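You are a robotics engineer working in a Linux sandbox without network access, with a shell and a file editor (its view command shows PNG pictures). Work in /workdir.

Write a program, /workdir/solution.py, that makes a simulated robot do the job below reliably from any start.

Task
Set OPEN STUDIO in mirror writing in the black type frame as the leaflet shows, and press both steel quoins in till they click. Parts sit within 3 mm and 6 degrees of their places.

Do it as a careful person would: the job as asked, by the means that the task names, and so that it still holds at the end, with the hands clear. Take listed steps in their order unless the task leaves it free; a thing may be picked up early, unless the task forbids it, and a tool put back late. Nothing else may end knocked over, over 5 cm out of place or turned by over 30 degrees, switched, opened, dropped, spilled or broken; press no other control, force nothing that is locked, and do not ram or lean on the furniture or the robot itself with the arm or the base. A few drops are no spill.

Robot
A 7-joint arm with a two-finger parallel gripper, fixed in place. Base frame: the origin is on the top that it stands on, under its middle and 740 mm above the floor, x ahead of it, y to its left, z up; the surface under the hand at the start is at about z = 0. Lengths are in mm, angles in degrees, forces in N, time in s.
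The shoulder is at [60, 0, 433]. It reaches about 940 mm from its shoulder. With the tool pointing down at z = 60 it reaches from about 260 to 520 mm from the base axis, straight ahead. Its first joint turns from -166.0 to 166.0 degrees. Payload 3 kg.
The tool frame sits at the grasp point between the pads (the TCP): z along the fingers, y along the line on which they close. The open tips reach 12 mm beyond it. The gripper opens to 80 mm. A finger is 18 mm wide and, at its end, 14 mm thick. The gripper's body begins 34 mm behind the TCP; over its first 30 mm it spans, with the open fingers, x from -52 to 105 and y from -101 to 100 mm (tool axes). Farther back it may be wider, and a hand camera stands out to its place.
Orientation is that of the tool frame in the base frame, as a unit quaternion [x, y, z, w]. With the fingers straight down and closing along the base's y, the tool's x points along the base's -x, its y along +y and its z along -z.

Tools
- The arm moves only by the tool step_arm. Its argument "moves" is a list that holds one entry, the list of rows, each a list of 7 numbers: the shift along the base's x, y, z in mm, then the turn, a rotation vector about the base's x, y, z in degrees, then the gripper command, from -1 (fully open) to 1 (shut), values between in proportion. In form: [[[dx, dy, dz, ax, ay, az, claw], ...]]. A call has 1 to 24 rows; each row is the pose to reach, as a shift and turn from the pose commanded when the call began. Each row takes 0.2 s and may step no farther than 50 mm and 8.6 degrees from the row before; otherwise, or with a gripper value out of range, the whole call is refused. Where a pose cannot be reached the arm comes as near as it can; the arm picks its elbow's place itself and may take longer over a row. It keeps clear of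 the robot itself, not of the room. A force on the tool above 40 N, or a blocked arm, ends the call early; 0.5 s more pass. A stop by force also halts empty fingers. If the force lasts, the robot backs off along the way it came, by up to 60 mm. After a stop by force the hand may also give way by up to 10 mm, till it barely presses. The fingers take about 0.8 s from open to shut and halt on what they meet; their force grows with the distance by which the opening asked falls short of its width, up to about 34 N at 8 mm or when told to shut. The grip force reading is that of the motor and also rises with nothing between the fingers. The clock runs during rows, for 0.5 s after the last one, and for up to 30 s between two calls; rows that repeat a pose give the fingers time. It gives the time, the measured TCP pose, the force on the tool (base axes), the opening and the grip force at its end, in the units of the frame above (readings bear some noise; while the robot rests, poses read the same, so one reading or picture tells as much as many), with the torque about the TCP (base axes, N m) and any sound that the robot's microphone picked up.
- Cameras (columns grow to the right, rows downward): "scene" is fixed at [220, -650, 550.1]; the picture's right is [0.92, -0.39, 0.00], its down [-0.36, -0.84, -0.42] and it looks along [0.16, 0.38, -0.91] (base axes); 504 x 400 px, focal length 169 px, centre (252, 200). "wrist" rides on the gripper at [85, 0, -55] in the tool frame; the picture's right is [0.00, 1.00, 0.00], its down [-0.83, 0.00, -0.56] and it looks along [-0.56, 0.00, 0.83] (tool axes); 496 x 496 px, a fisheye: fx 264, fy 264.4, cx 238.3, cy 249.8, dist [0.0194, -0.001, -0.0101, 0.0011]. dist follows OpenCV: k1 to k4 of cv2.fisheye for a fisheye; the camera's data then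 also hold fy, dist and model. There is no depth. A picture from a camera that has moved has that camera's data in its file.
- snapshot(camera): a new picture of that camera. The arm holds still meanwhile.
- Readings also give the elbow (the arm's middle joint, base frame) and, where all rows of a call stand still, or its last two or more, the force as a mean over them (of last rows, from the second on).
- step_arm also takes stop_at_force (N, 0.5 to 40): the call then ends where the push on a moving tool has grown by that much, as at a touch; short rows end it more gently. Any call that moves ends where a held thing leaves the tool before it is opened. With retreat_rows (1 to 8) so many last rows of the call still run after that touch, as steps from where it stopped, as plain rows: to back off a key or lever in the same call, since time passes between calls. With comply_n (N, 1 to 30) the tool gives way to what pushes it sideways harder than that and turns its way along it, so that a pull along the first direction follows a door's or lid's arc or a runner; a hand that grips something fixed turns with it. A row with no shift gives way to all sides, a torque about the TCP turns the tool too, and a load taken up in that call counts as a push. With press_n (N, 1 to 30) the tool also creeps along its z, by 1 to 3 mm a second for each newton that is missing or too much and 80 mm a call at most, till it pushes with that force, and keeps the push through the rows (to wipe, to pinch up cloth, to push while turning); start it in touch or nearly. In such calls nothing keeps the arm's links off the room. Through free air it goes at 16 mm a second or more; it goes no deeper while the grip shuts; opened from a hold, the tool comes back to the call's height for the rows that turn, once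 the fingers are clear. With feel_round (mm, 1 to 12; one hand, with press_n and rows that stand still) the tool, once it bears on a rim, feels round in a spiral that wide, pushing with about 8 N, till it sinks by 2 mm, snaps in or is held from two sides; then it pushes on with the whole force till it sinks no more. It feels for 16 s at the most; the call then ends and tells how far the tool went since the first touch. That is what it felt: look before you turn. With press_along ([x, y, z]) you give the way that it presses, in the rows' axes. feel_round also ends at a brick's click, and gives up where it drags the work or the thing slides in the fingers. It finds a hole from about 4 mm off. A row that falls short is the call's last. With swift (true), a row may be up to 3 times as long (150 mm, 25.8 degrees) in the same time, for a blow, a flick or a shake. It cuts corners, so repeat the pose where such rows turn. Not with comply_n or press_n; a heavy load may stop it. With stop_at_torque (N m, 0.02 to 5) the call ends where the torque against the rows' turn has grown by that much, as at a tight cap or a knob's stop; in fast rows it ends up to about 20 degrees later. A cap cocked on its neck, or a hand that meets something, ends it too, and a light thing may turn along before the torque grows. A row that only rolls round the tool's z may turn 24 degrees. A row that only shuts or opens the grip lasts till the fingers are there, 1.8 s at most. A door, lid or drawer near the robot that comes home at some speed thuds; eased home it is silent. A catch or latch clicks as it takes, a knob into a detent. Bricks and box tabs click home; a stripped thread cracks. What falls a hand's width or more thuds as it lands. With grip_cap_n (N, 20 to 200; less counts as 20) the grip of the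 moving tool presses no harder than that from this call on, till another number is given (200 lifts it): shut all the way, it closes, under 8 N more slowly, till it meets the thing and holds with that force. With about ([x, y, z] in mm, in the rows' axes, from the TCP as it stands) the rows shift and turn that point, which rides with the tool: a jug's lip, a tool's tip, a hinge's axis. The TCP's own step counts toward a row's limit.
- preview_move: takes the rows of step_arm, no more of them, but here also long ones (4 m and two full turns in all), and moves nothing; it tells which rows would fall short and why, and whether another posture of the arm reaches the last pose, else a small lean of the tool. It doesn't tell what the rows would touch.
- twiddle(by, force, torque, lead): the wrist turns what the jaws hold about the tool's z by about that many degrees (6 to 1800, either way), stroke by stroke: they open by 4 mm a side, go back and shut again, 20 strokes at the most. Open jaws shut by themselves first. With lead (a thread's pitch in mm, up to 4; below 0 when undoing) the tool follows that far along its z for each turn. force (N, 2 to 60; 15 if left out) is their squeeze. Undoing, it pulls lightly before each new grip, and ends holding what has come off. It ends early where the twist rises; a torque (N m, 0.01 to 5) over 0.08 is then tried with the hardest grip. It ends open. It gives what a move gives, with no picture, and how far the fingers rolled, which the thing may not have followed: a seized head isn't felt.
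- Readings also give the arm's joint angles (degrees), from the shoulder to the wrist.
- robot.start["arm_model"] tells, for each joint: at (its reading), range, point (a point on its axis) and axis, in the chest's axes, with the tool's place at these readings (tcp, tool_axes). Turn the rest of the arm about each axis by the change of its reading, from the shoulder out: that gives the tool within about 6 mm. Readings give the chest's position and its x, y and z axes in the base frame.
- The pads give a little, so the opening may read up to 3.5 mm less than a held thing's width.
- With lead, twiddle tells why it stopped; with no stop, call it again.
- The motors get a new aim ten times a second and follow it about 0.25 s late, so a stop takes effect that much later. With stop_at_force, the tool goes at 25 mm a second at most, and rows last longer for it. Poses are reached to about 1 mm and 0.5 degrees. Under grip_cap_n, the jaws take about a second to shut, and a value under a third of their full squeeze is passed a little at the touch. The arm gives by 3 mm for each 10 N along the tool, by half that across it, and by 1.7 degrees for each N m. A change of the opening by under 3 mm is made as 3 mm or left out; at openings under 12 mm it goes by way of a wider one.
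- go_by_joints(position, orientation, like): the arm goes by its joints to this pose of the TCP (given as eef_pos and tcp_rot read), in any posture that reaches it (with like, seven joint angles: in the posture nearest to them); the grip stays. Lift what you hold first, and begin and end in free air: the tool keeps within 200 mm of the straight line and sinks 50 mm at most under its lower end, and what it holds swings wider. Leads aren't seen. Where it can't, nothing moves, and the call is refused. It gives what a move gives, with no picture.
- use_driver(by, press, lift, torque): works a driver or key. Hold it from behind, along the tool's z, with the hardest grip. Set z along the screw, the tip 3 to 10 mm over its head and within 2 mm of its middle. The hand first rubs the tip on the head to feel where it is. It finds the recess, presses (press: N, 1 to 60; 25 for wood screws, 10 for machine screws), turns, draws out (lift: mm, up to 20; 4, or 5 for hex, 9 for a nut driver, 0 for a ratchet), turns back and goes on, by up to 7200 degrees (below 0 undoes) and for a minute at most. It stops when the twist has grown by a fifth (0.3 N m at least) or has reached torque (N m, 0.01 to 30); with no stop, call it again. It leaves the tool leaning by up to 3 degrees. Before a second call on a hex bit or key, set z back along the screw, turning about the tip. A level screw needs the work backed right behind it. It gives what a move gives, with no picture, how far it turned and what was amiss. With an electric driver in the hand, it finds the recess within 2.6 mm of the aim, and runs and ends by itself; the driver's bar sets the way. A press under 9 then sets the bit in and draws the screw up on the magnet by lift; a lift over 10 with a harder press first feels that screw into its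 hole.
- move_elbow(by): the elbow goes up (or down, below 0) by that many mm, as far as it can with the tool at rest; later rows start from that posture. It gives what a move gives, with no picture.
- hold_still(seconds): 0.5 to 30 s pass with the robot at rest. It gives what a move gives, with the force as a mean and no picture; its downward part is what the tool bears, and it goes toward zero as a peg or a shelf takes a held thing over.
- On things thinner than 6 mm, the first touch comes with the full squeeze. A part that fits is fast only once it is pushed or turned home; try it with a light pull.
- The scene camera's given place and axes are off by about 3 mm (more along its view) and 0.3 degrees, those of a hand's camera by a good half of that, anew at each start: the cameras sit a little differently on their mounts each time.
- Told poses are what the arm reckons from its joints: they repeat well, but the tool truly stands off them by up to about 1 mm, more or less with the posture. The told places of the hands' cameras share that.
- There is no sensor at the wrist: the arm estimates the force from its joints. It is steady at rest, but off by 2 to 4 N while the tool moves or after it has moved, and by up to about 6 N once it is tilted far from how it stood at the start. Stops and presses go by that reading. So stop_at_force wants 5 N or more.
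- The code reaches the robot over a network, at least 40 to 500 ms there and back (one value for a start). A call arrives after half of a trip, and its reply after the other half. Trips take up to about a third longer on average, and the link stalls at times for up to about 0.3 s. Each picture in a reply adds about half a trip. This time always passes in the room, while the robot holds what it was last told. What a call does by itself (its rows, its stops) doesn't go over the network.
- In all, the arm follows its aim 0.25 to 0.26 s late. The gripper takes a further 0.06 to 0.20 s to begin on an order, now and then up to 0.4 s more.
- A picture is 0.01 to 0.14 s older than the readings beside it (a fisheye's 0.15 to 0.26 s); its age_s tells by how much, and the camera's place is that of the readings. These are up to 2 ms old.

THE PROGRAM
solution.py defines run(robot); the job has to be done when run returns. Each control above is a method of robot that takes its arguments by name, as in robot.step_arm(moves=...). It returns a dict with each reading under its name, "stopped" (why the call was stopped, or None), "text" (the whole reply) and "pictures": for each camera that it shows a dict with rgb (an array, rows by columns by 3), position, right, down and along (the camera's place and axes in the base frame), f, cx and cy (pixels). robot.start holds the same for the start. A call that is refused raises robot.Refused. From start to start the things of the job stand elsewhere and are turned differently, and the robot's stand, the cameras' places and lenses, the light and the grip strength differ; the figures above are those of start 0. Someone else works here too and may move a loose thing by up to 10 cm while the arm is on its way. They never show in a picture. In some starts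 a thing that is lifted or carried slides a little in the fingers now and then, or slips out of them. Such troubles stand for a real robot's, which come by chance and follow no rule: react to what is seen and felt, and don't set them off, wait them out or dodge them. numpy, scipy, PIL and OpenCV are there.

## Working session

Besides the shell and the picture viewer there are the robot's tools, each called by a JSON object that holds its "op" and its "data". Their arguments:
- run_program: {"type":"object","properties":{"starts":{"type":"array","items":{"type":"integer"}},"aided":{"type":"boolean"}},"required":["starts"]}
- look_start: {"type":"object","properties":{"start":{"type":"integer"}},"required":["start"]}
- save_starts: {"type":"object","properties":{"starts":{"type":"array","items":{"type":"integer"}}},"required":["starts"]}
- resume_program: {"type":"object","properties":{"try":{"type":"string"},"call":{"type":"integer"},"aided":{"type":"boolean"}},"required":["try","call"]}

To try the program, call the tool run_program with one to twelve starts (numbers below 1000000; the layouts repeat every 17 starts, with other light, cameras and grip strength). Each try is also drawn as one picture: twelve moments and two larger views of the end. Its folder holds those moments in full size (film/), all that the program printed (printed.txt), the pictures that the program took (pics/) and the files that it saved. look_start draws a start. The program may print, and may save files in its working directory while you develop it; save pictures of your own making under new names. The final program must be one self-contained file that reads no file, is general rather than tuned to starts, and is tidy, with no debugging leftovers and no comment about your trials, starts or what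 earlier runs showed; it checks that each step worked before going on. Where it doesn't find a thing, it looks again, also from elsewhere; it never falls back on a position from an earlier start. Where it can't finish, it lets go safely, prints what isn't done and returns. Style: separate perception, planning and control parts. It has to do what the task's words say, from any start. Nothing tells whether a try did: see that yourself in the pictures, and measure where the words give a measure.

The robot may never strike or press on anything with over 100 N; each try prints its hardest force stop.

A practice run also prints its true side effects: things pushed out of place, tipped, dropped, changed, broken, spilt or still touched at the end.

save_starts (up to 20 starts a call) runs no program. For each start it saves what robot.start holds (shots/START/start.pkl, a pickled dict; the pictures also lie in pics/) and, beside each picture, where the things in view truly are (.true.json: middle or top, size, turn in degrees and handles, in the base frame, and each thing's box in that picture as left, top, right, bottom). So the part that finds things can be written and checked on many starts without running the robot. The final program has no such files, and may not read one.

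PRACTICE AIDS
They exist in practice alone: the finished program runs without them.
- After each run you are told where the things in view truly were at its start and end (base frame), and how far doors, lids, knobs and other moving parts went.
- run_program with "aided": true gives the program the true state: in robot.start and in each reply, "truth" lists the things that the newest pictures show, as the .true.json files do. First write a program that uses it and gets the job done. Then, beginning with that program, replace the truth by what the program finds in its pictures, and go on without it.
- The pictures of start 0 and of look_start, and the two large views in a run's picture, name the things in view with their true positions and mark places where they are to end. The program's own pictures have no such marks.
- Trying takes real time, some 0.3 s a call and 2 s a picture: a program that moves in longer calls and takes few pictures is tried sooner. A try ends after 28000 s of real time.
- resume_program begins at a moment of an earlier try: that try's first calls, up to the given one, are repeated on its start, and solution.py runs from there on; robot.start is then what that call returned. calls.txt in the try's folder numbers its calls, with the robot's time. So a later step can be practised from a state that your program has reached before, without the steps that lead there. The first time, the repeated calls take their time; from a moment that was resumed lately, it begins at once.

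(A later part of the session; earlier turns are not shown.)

View /workdir/v/all_wrist0.png

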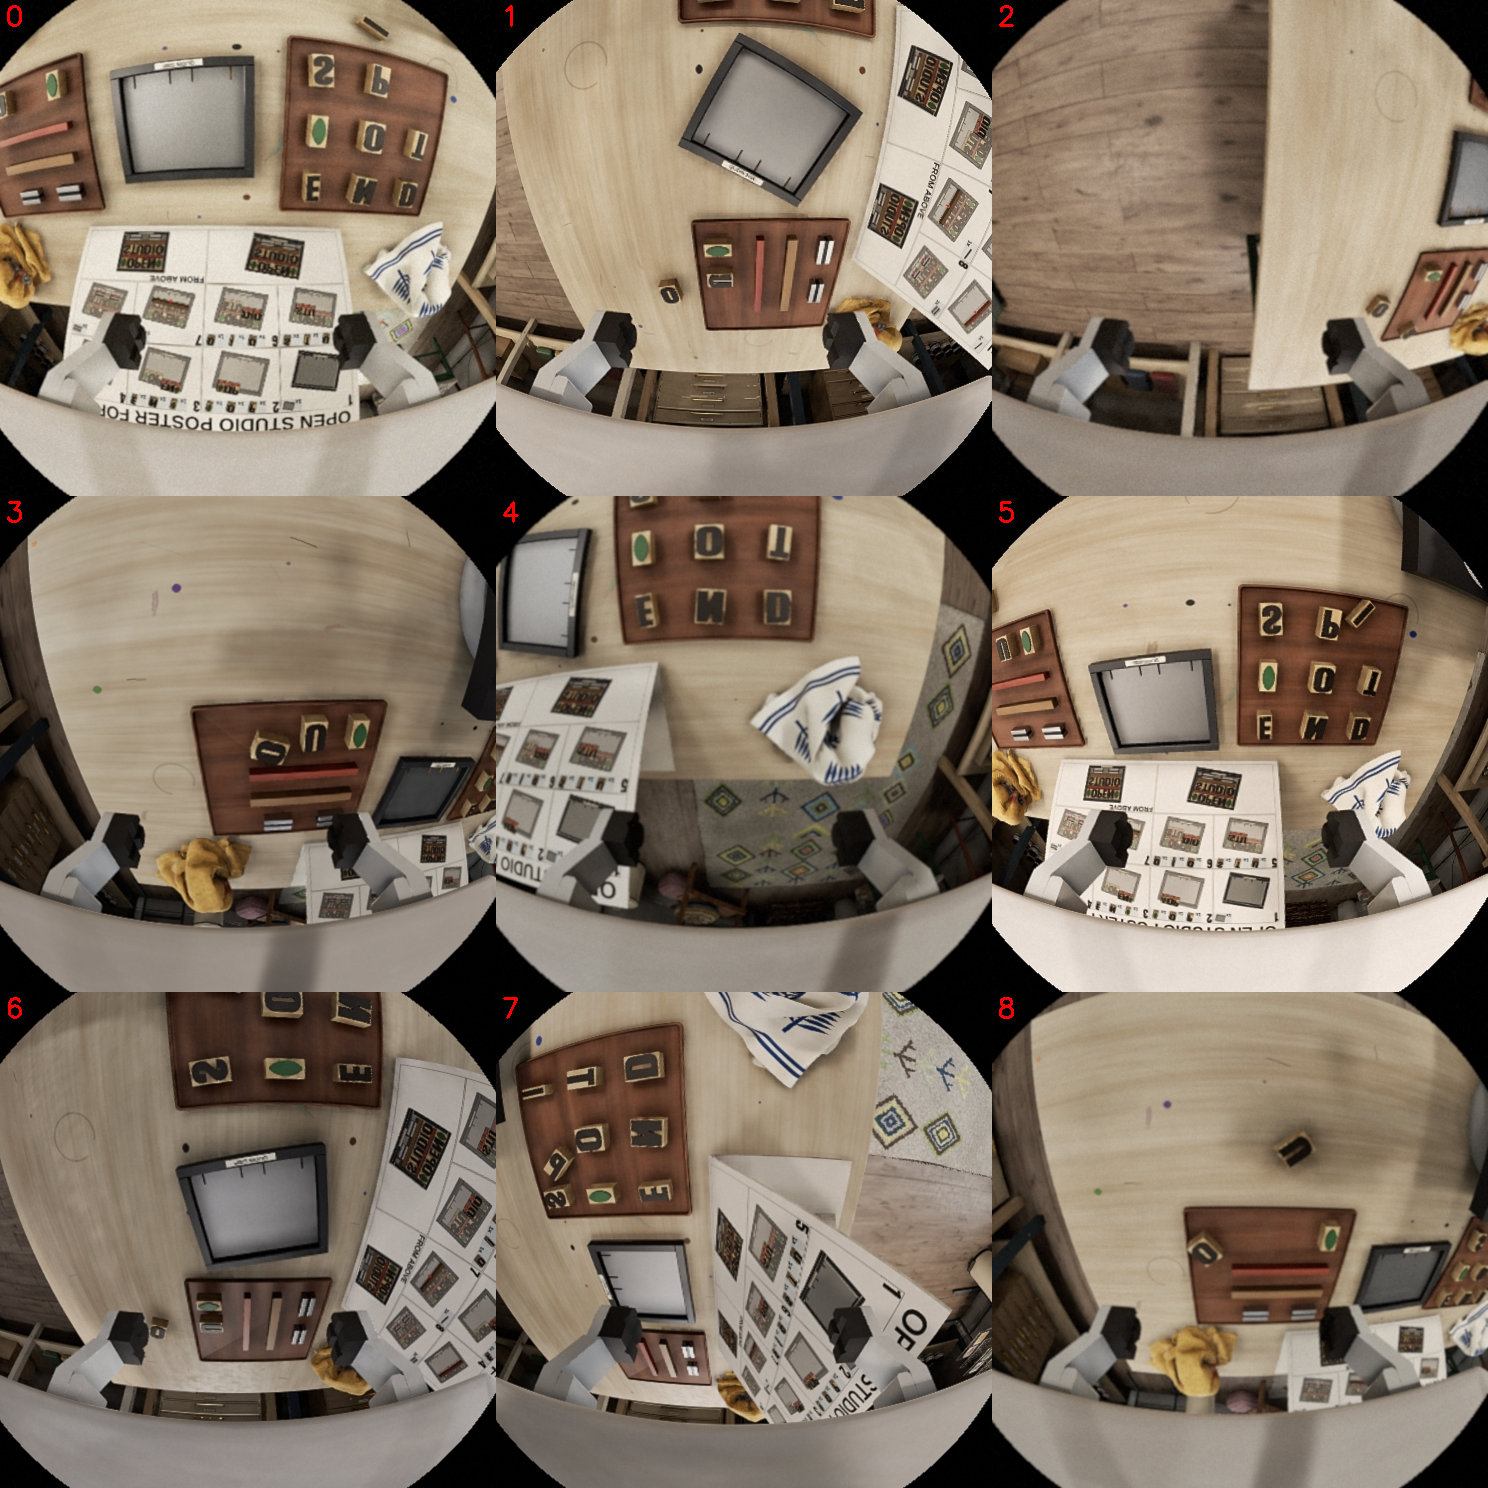

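View /workdir/v/all_scene0.png

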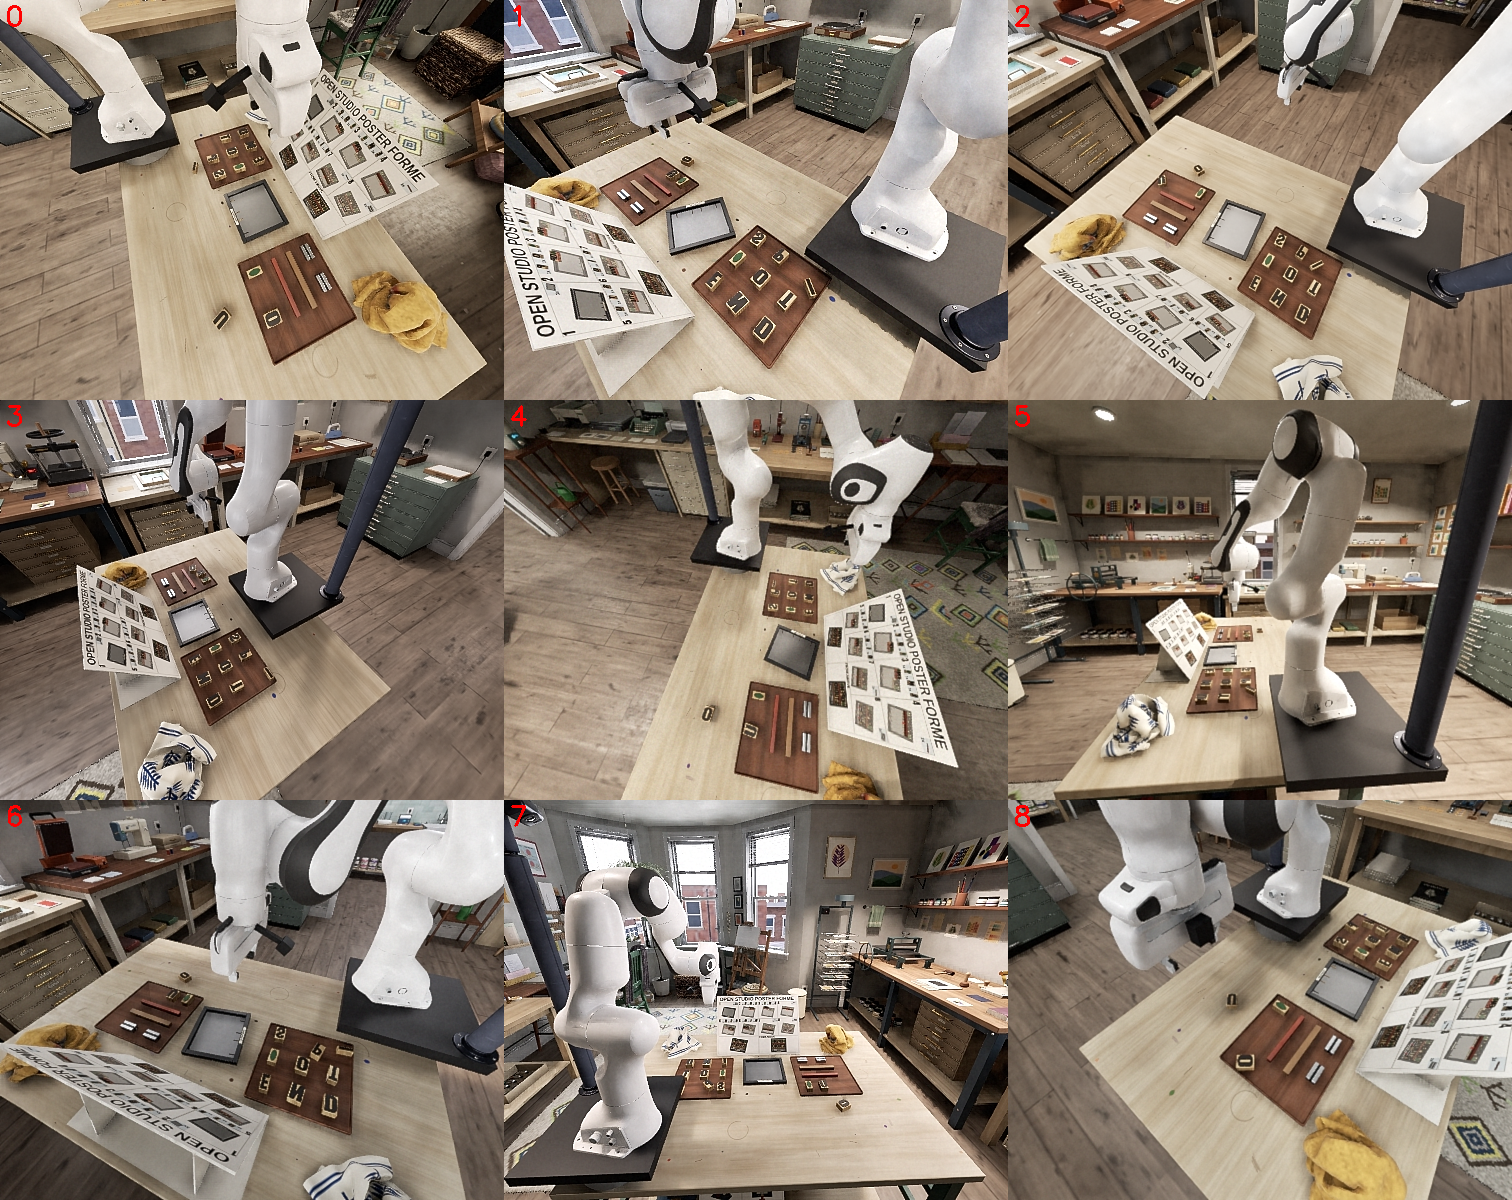

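View /workdir/v/all_wrist1.png

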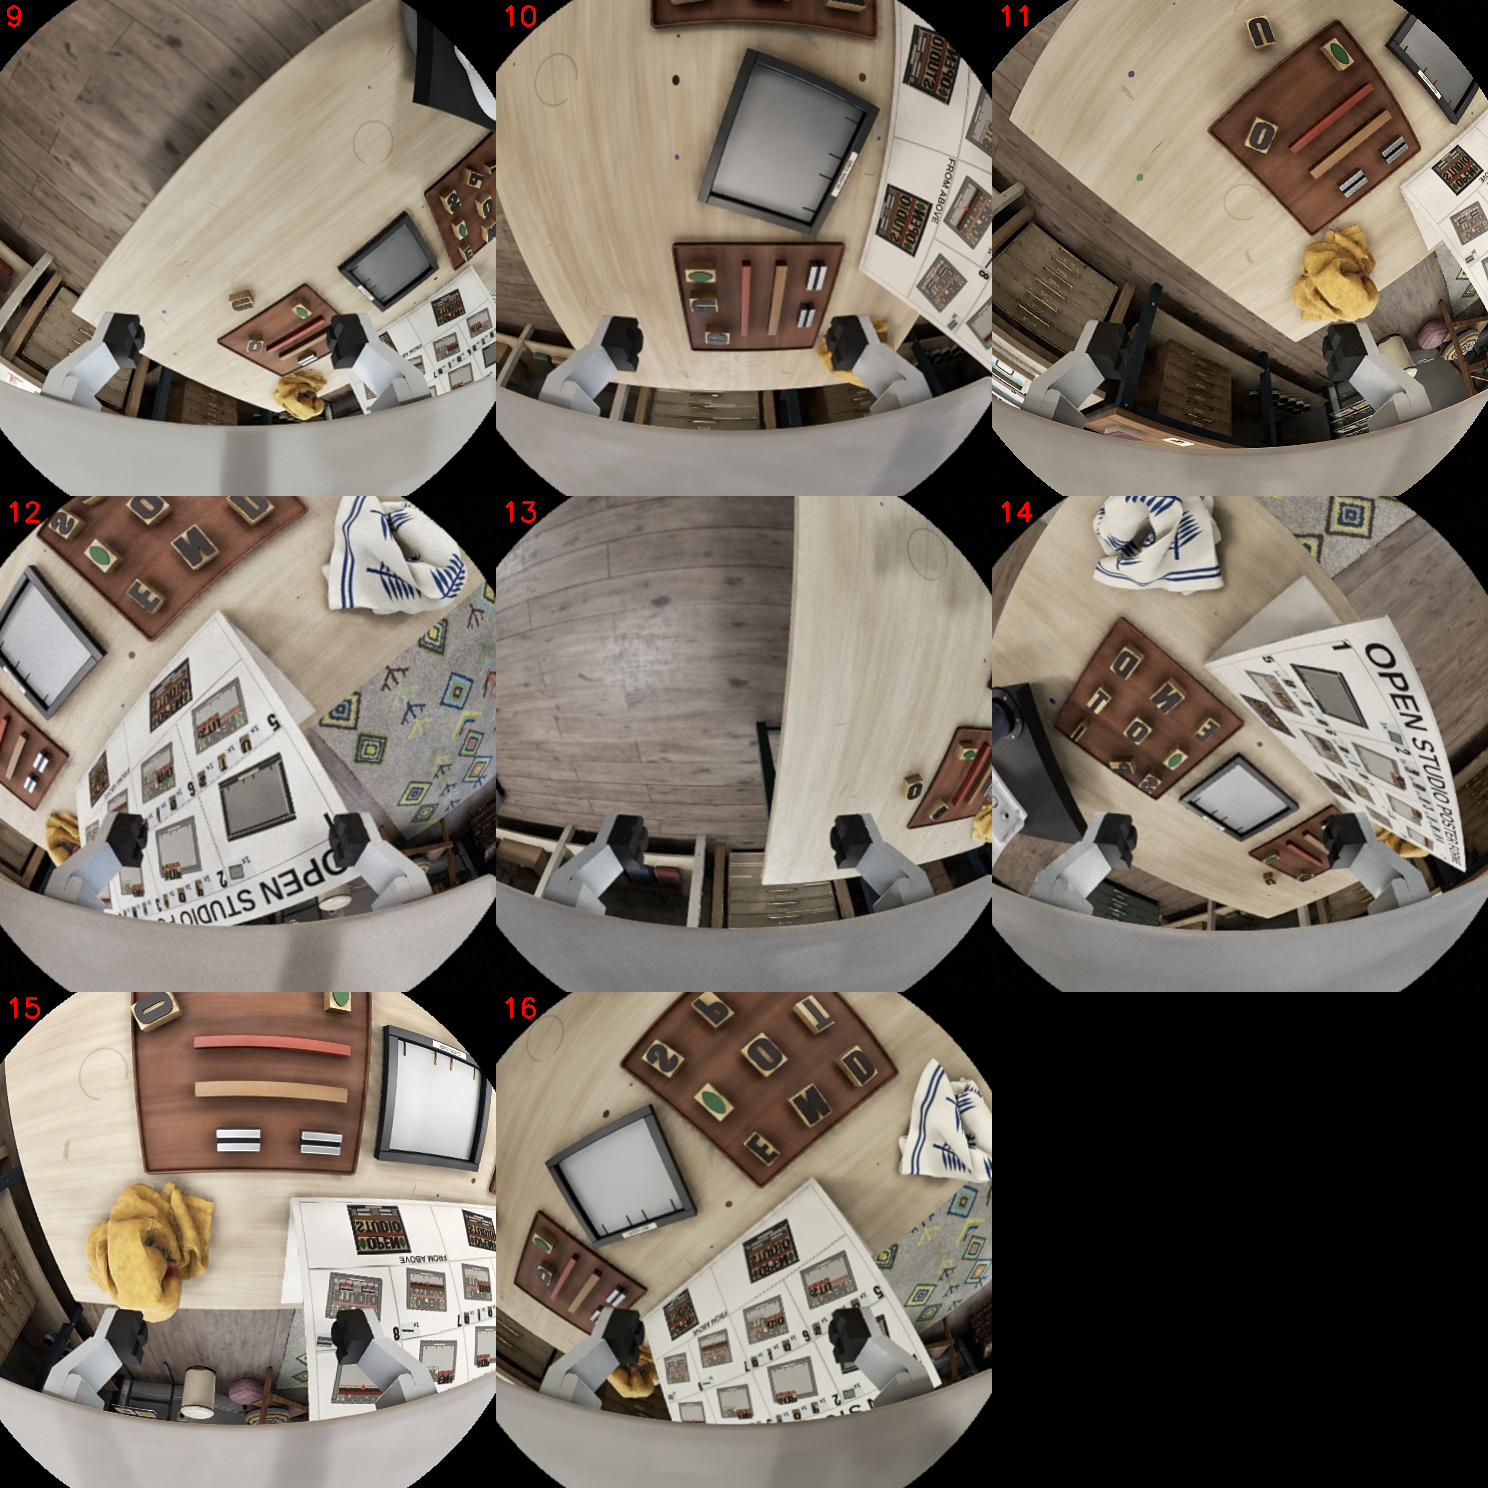

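View /workdir/v/all_scene1.png

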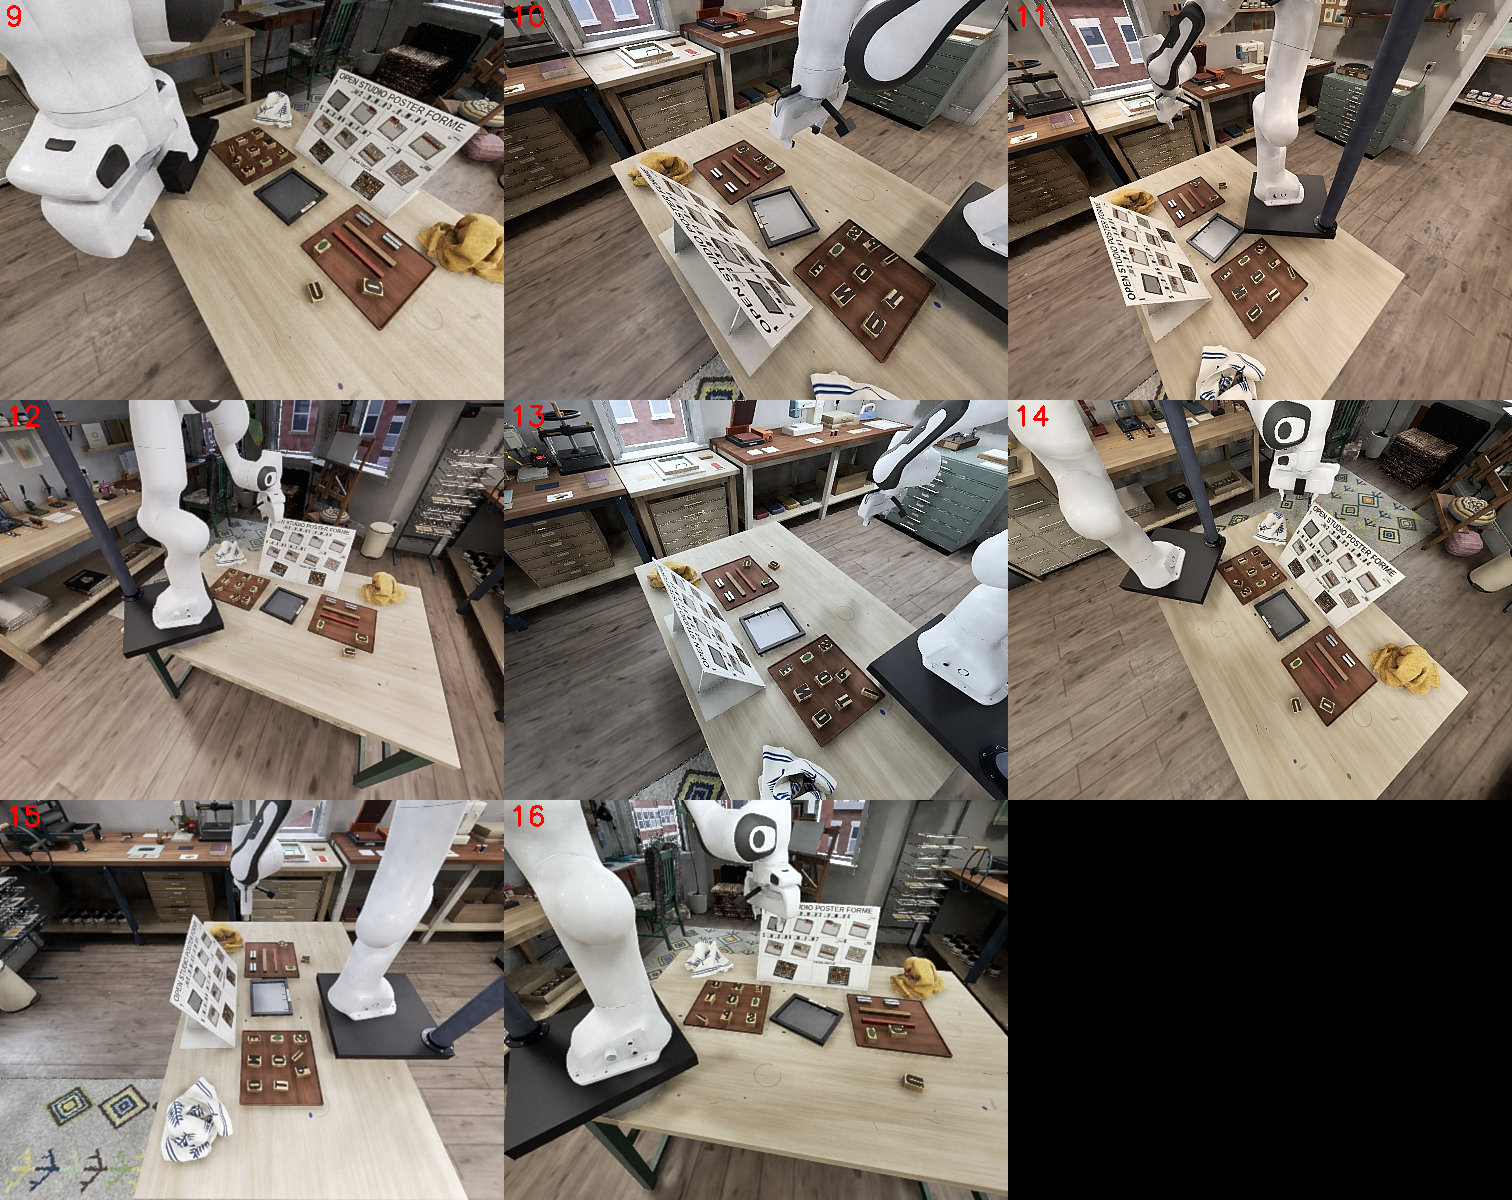

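```bash
cd /workdir; mkdir -p dev; cat > dev/cam.py <<'E'
import numpy as np, cv2, pickle, json
from PIL import Image
def load(path):
    p=json.load(open(path.replace('.png','.json'))); p={k:(np.array(v) if isinstance(v,list) else v) for k,v in p.items()}
    p['rgb']=np.array(Image.open(path).convert('RGB')); return p
def proj(p,X):
    X=np.asarray(X,float); d=X-p['position']
    x=d@p['right'];y=d@p['down'];z=d@p['along']
    if p.get('model')=='fisheye':
        r=np.hypot(x,y)+1e-9; t=np.arctan2(r,z); k=p['dist']; t2=t*t
        td=t*(1+t2*(k[0]+t2*(k[1]+t2*(k[2]+t2*k[3]))))
        return np.stack([p['cx']+p['f']*td*x/r,p['cy']+p['fy']*td*y/r],-1)
    return np.stack([p['cx']+p['f']*x/z,p['cy']+p['f']*y/z],-1)
def ray(p,uv):
    uv=np.asarray(uv,float)
    if p.get('model')=='fisheye':
        a=(uv[...,0]-p['cx'])/p['f'];b=(uv[...,1]-p['cy'])/p['fy'];td=np.hypot(a,b)+1e-12;t=td.copy();k=p['dist']
        for _ in range(20):
            t2=t*t;t=td/(1+t2*(k[0]+t2*(k[1]+t2*(k[2]+t2*k[3]))))
        x=np.sin(t)*a/td;y=np.sin(t)*b/td;z=np.cos(t)
    else:
        x=(uv[...,0]-p['cx'])/p['f'];y=(uv[...,1]-p['cy'])/p['f'];z=np.ones_like(x)
    d=x[...,None]*p['right']+y[...,None]*p['down']+z[...,None]*p['along']
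    return d/np.linalg.norm(d,axis=-1,keepdims=True)
def onz(p,uv,z):
    d=ray(p,uv); return p['position']+d*((z-p['position'][2])/d[...,2])[...,None]
def tri(obs):
    A=np.zeros((3,3));b=np.zeros(3)
    for p,uv in obs:
        d=ray(p,np.array([uv]))[0];M=np.eye(3)-np.outer(d,d);A+=M;b+=M@p['position']
    return np.linalg.solve(A,b)
def plane(p,o,ex,ey,w,h,res,interp=cv2.INTER_CUBIC):
    u,v=np.meshgrid((np.arange(int(w/res))+.5)*res-w/2,(np.arange(int(h/res))+.5)*res-h/2)
    X=np.array(o)+u[...,None]*np.array(ex)+v[...,None]*np.array(ey)
    uv=proj(p,X).astype(np.float32)
    return cv2.remap(p['rgb'],uv[...,0],uv[...,1],interp)
E
cd dev; python3 -c "
from cam import *
s=load('../shots/0/pics/000_scene.png');w=load('../shots/0/pics/000_wrist.png')
print(onz(w,np.array([[90,227],[345,226]]),0))
print(onz(s,np.array([[324,238]]),0))
s7=load('../shots/7/pics/000_scene.png');s16=load('../shots/16/pics/000_scene.png')
s1=load('../shots/10/pics/000_scene.png');s13=load('../shots/13/pics/000_scene.png')
# starts 7,10,13 share a table pose
print(tri([(s7,(212,196)),(s13,(697-504,678-400)),(s1,(763-504,348))]))
print(tri([(s7,(294,196)),(s13,(650-504,564-400)),(s1,(632-504,166))]))
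print(onz(s7,np.array([[215,257],[289,257]]),0))
"
```

```text
[[ 471.53070006 -643.08876073    0.        ]
 [ 471.58618872 -207.61941965    0.        ]]
[[ 480.61237927 -634.67235692    0.        ]]
[241.47866263 634.42945722 280.21989563]
[660.47173321 632.96092431 259.93475951]
[[245.44559666 469.647979     0.        ]
 [618.38276359 457.29758357   0.        ]]
```

```bash
cd /workdir; cat > dev/mv.py <<'E'
import numpy as np, pickle, json
from scipy.spatial.transform import Rotation as Rot
class Arm:
    def __init__(s,robot):
        s.r=robot; s.last=robot.start; s.p=np.array(s.last['eef_pos']); s.R=Rot.from_quat(s.last['tcp_rot']); s.g=-1
    def move(s,p,R=None,g=None,step=45,hold=0,**kw):
        R=s.R if R is None else R
        if g is not None: s.g=g
        p=np.array(p,float); d=p-s.p; w=(R*s.R.inv()).as_rotvec(degrees=True)
        n=max(1,int(np.ceil(max(np.linalg.norm(d)/step,np.linalg.norm(w)/8))))
        k=0
        while k<n:
            m=min(24-hold,n-k)
            rows=[[*(d*(i+1)/n),*(w*(i+1)/n),s.g] for i in range(m)]
            rows+= [rows[-1]]*hold
            s.last=s.r.step_arm(moves=[[[float(x) for x in r] for r in rows]],**kw); k+=m
        s.p=p; s.R=R
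        return s.last
def down(yaw,tilt=0):
    return Rot.from_euler('z',yaw,degrees=True)*Rot.from_euler('y',-tilt,degrees=True)*Rot.from_quat([0,1,0,0])
E
cat dev/mv.py > solution.py; cat >> solution.py <<'E'
def run(robot):
    a=Arm(robot)
    R=down(0,26)
    n=np.array([-.866,0,.5]);u=np.array([.5,0,.866]);o=np.array([471,-425,0.])
    first=True
    for v,ys in [(240,[150,50,-50,-150]),(150,[-150,-50,50,150]),(65,[100,-100])]:
        for y in ys:
            c=o+u*v+np.array([0,y,0])+n*135
            p=c+R.apply([-85,0,55])
            if first: a.move([380,-380,320],R)
            r=a.move(p,R)
            if first: print(r['text'], r.keys(), r['pictures'].keys())
            first=False
            print(p,r['eef_pos'],r['stopped'],r['clock'])
            r=robot.snapshot(camera='wrist')
    print(r['text'])
    a.move([400,-450,200],R)
    a.move([311,-456,120],down(0))
    robot.snapshot(camera='wrist')
    a.move([311,-456,60],down(0))
    robot.snapshot(camera='wrist')
    a.move([360,-456,50],down(0))
    robot.snapshot(camera='wrist')
    a.move([380,-680,90],down(0))
    robot.snapshot(camera='wrist')
    a.move([400,-650,50],down(0))
    robot.snapshot(camera='wrist')
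    a.move([400,-650,120],down(0))
    a.move([330,-200,120],down(0))
    robot.snapshot(camera='wrist')
    robot.snapshot(camera='scene')
E
```

```text
(no output)
```

{"op": "run_program", "data": {"starts": [0], "aided": true}}

```text
start 0: the program ran to its end; ended at 31 s after 36 calls; force stops 0; side effects: none; picture: runs/003_start0/film.png
truly, at the start (base frame, mm): type frame middle [311.0, -456.0, 9.0], turned -89.0 degrees; leaf block middle [321.0, -280.0, 17.0], turned -90.0 degrees; letter o block middle [321.0, -200.0, 17.0], turned -91.0 degrees; letter p block middle [241.0, -201.0, 17.0], turned -94.0 degrees; letter e block middle [401.0, -280.0, 17.0], turned -86.0 degrees; letter n block middle [401.0, -200.0, 17.0], turned -95.0 degrees; leaf block middle [230.0, -640.0, 17.0], turned -90.0 degrees; letter s block middle [241.0, -281.0, 17.0], turned -86.0 degrees; letter t block middle [321.0, -120.0, 17.0], turned -94.0 degrees; letter u block middle [105.0, -710.0, 12.0], turned 114.0 degrees; letter d block middle [401.0, -120.0, 17.0], turned -89.0 degrees; letter i block middle [165.0, -210.0, 12.0], turned 157.0 degrees; letter o block middle [230.0, -760.0, 17.0], turned -91.0 degrees; narrow spacer bar middle [295.0, -705.0, 13.0], turned -90.0 degrees; wide spacer bar middle [345.0, -705.0, 13.0], turned -90.0 degrees; spring quoin middle [400.0, -650.0, 14.0], turned -90.0 degrees
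truly, at the end (base frame, mm): type frame middle [311.0, -456.0, 9.0], turned -89.0 degrees; leaf block middle [321.0, -280.0, 17.0], turned -90.0 degrees; letter o block middle [321.0, -200.0, 17.0], turned -91.0 degrees; letter p block middle [241.0, -201.0, 17.0], turned -94.0 degrees; letter e block middle [401.0, -280.0, 17.0], turned -86.0 degrees; letter n block middle [401.0, -200.0, 17.0], turned -95.0 degrees; leaf block middle [230.0, -640.0, 17.0], turned -90.0 degrees; letter s block middle [241.0, -281.0, 17.0], turned -86.0 degrees; letter t block middle [321.0, -120.0, 17.0], turned -94.0 degrees; letter u block middle [105.0, -710.0, 12.0], turned 114.0 degrees; letter d block middle [401.0, -120.0, 17.0], turned -89.0 degrees; letter i block middle [165.0, -210.0, 12.0], turned 157.0 degrees; letter o block middle [230.0, -760.0, 17.0], turned -91.0 degrees; narrow spacer bar middle [295.0, -705.0, 13.0], turned -90.0 degrees; wide spacer bar middle [345.0, -705.0, 13.0], turned -90.0 degrees; spring quoin middle [400.0, -650.0, 14.0], turned -90.0 degrees
clock: 3.3
eef_pos: [574.8, -274.7, 262.7]
tcp_rot: [-0.001, 0.975, -0.001, 0.223]
wrist_force: [-1.2, -1.2, 0.8]
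wrist_torque: [-0.04, -0.09, 0.0]
gripper_width: 80.2
grasp_force: 0.1
joint angles: [-32.7, 15.8, 7.1, 131.8, 45.5, 12.8, -69.3]
elbow: [204.0, -80.1, 715.0]
joints allow a turn about the tool's z of: [200.0, -220.0]
chest position: [0.0, -0.1, 432.9]
chest axes: [[1.0, 0.0001, 0.0], [-0.0001, 1.0, 0.0], [0.0, 0.0, 1.0]] dict_keys(['stopped', 'text', 'clock', 'eef_pos', 'tcp_rot', 'wrist_force', 'wrist_torque', 'gripper_width', 'grasp_force', 'joint angles', 'elbow', "joints allow a turn about the tool's z of", 'chest position', 'chest axes', 'truth', 'pictures']) dict_keys([])
[ 574.59790701 -275.          263.16787493] [574.8, -274.7, 262.7] None 3.3
[ 574.59790701 -375.          263.16787493] [574.3, -375.3, 263.1] None 4.8
[ 574.59790701 -475.          263.16787493] [574.6, -475.5, 263.4] None 6.3
[ 574.59790701 -575.          263.16787493] [574.0, -575.3, 263.0] None 7.8
[ 529.59790701 -575.          185.22787493] [529.9, -574.0, 185.7] None 9.1
[ 529.59790701 -475.          185.22787493] [528.9, -475.4, 184.8] None 10.6
[ 529.59790701 -375.          185.22787493] [529.1, -375.2, 185.2] None 12.1
[ 529.59790701 -275.          185.22787493] [528.8, -275.0, 185.3] None 13.6
[ 487.09790701 -325.          111.61787493] [487.0, -325.2, 111.8] None 15.3
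[ 487.09790701 -525.          111.61787493] [487.0, -524.2, 112.2] None 17.2
taken
```

```bash
cd /workdir; ls runs/003_start0 runs/003_start0/pics | head -70; cat runs/003_start0/calls.txt | head; cd dev; python3 -c "
from cam import *
import glob
fs=sorted(glob.glob('../runs/003_start0/pics/*wrist.png'))
print(fs)
n=np.array([-.866,0,.5]);u=np.array([.5,0,.866]);o=np.array([471,-425,0.])
ims=[]
for f in fs[1:11]:
    p=load(f)
    c=p['position']-n*((p['position']-o)@n)
    ims.append(plane(p,c+u*0,[0,-1,0],-u,130,130,0.25))
Image.fromarray(np.vstack([np.hstack([ims[0],ims[1]]),np.hstack([ims[2],ims[3]])])).save('../v/l1.png')
Image.fromarray(np.vstack([np.hstack([ims[7],ims[6]]),np.hstack([ims[5],ims[4]])])).save('../v/l2.png')
Image.fromarray(np.hstack([ims[8],ims[9]])).save('../v/l3.png')
"
```

```text
runs/003_start0:
calls.txt
film
film.png
pics
printed.txt
solution.py

runs/003_start0/pics:
000_scene.json
000_scene.png
000_wrist.json
000_wrist.png
003_wrist.json
003_wrist.png
005_wrist.json
005_wrist.png
008_wrist.json
008_wrist.png
010_wrist.json
010_wrist.png
012_wrist.json
012_wrist.png
014_wrist.json
014_wrist.png
017_wrist.json
017_wrist.png
019_wrist.json
019_wrist.png
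021_wrist.json
021_wrist.png
024_wrist.json
024_wrist.png
027_wrist.json
027_wrist.png
029_wrist.json
029_wrist.png
032_wrist.json
032_wrist.png
034_wrist.json
034_wrist.png
036_wrist.json
036_wrist.png
040_wrist.json
040_wrist.png
041_scene.json
041_scene.png
1 1.4 s step_arm
2 3.3 s step_arm
3 3.4 s snapshot
4 4.8 s step_arm
5 5.0 s snapshot
6 6.3 s step_arm
7 6.5 s snapshot
8 7.8 s step_arm
9 8.0 s snapshot
10 9.1 s step_arm
['../runs/003_start0/pics/000_wrist.png', '../runs/003_start0/pics/003_wrist.png', '../runs/003_start0/pics/005_wrist.png', '../runs/003_start0/pics/008_wrist.png', '../runs/003_start0/pics/010_wrist.png', '../runs/003_start0/pics/012_wrist.png', '../runs/003_start0/pics/014_wrist.png', '../runs/003_start0/pics/017_wrist.png', '../runs/003_start0/pics/019_wrist.png', '../runs/003_start0/pics/021_wrist.png', '../runs/003_start0/pics/024_wrist.png', '../runs/003_start0/pics/027_wrist.png', '../runs/003_start0/pics/029_wrist.png', '../runs/003_start0/pics/032_wrist.png', '../runs/003_start0/pics/034_wrist.png', '../runs/003_start0/pics/036_wrist.png', '../runs/003_start0/pics/040_wrist.png']
```

View /workdir/v/l1.png

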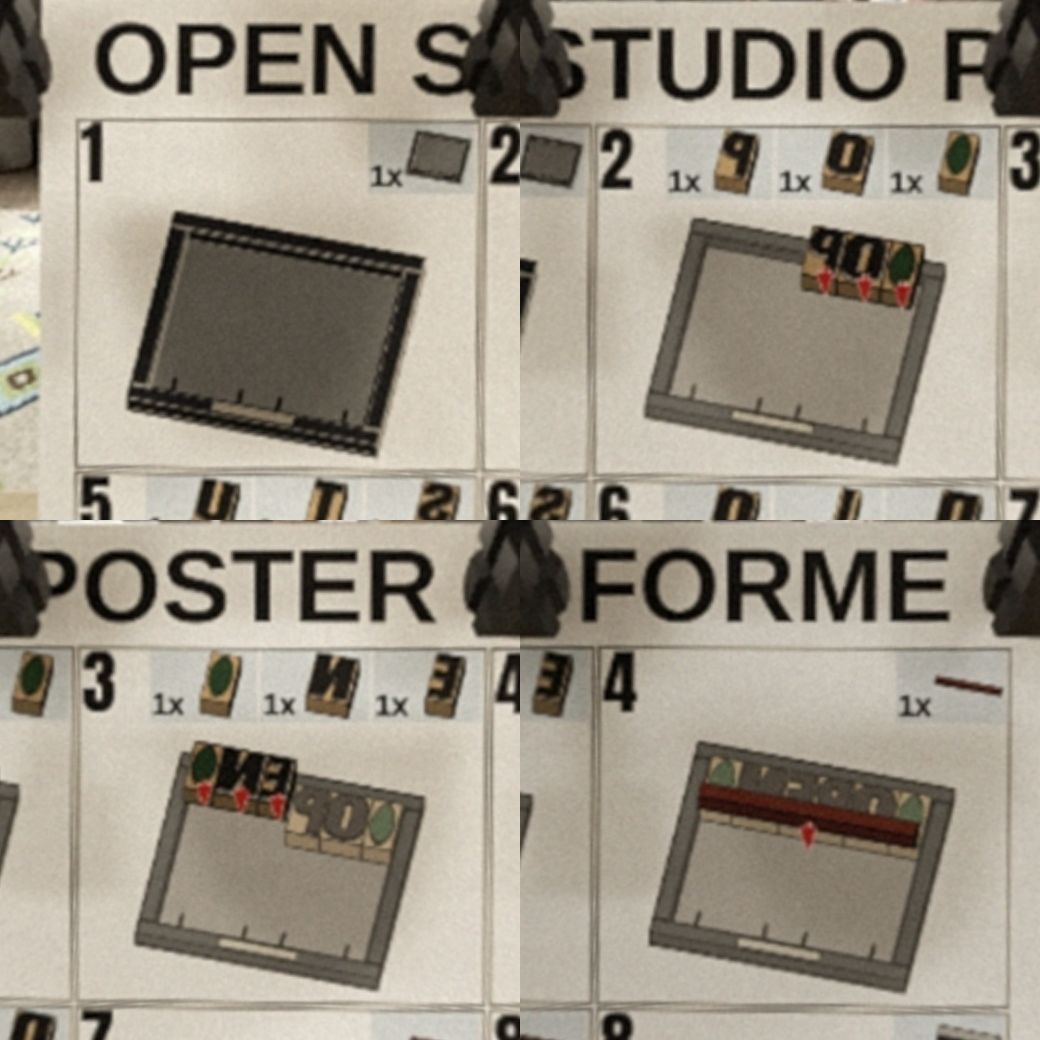

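View /workdir/v/l2.png

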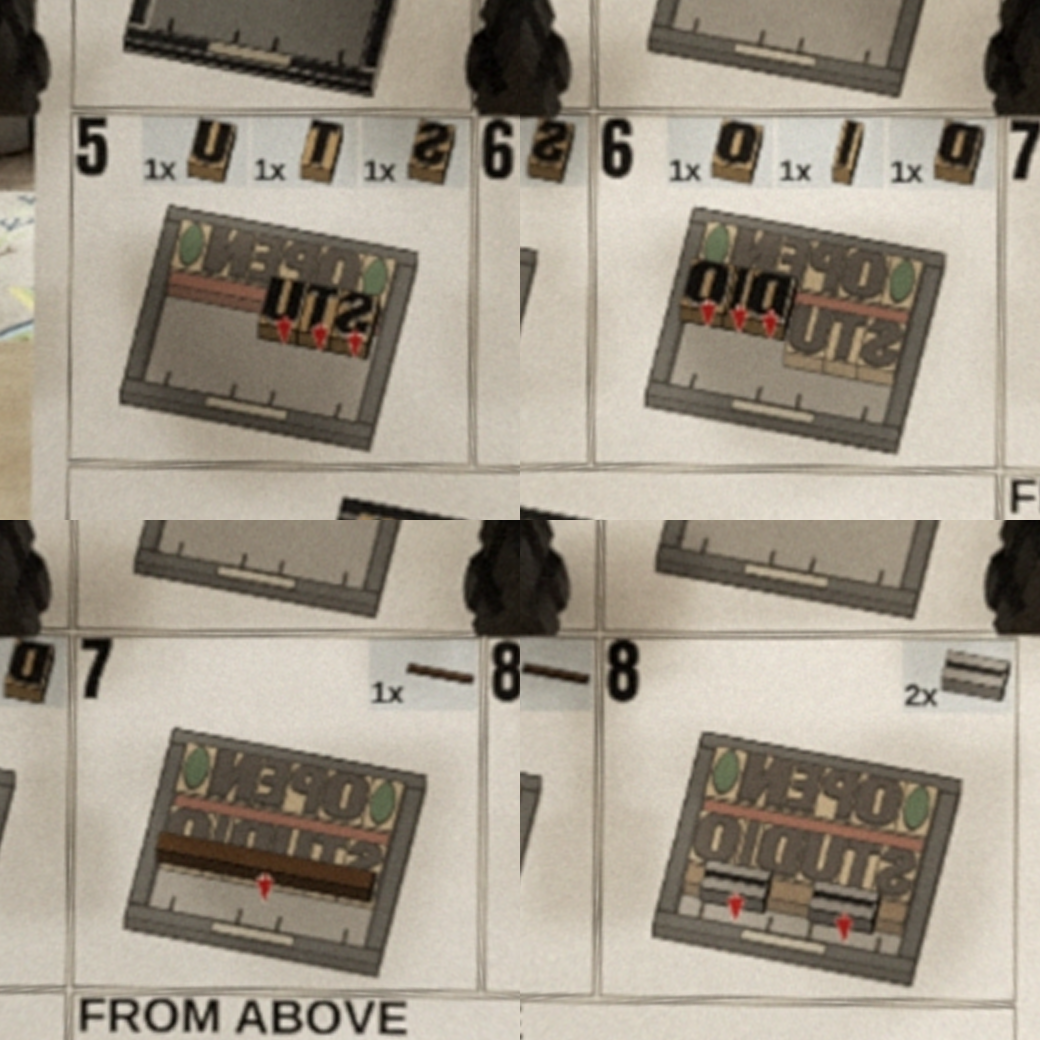

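View /workdir/v/l3.png

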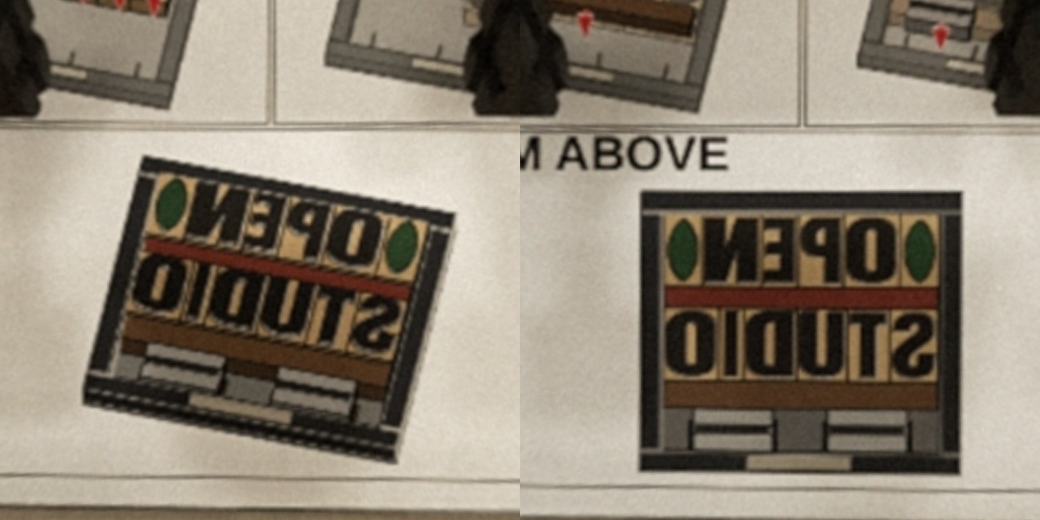

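```bash
cd /workdir/dev; python3 -c "
from cam import *
import glob
fs=sorted(glob.glob('../runs/003_start0/pics/*wrist.png'))[11:]
ims=[load(f)['rgb'][::-1,::-1] for f in fs]
Image.fromarray(np.vstack([np.hstack(ims[:3]),np.hstack(ims[3:])])).save('../v/a.png')
p=load(fs[4])
a=plane(p,[400,-680,22],[0,-1,0],[-1,0,0],130,70,0.15)
p=load(fs[1])
b=plane(p,[311,-456,4],[0,-1,0],[-1,0,0],220,200,220/a.shape[1]-1e-6)
Image.fromarray(np.vstack([a,b])).save('../v/b.png')
"
```

```text
(no output)
```

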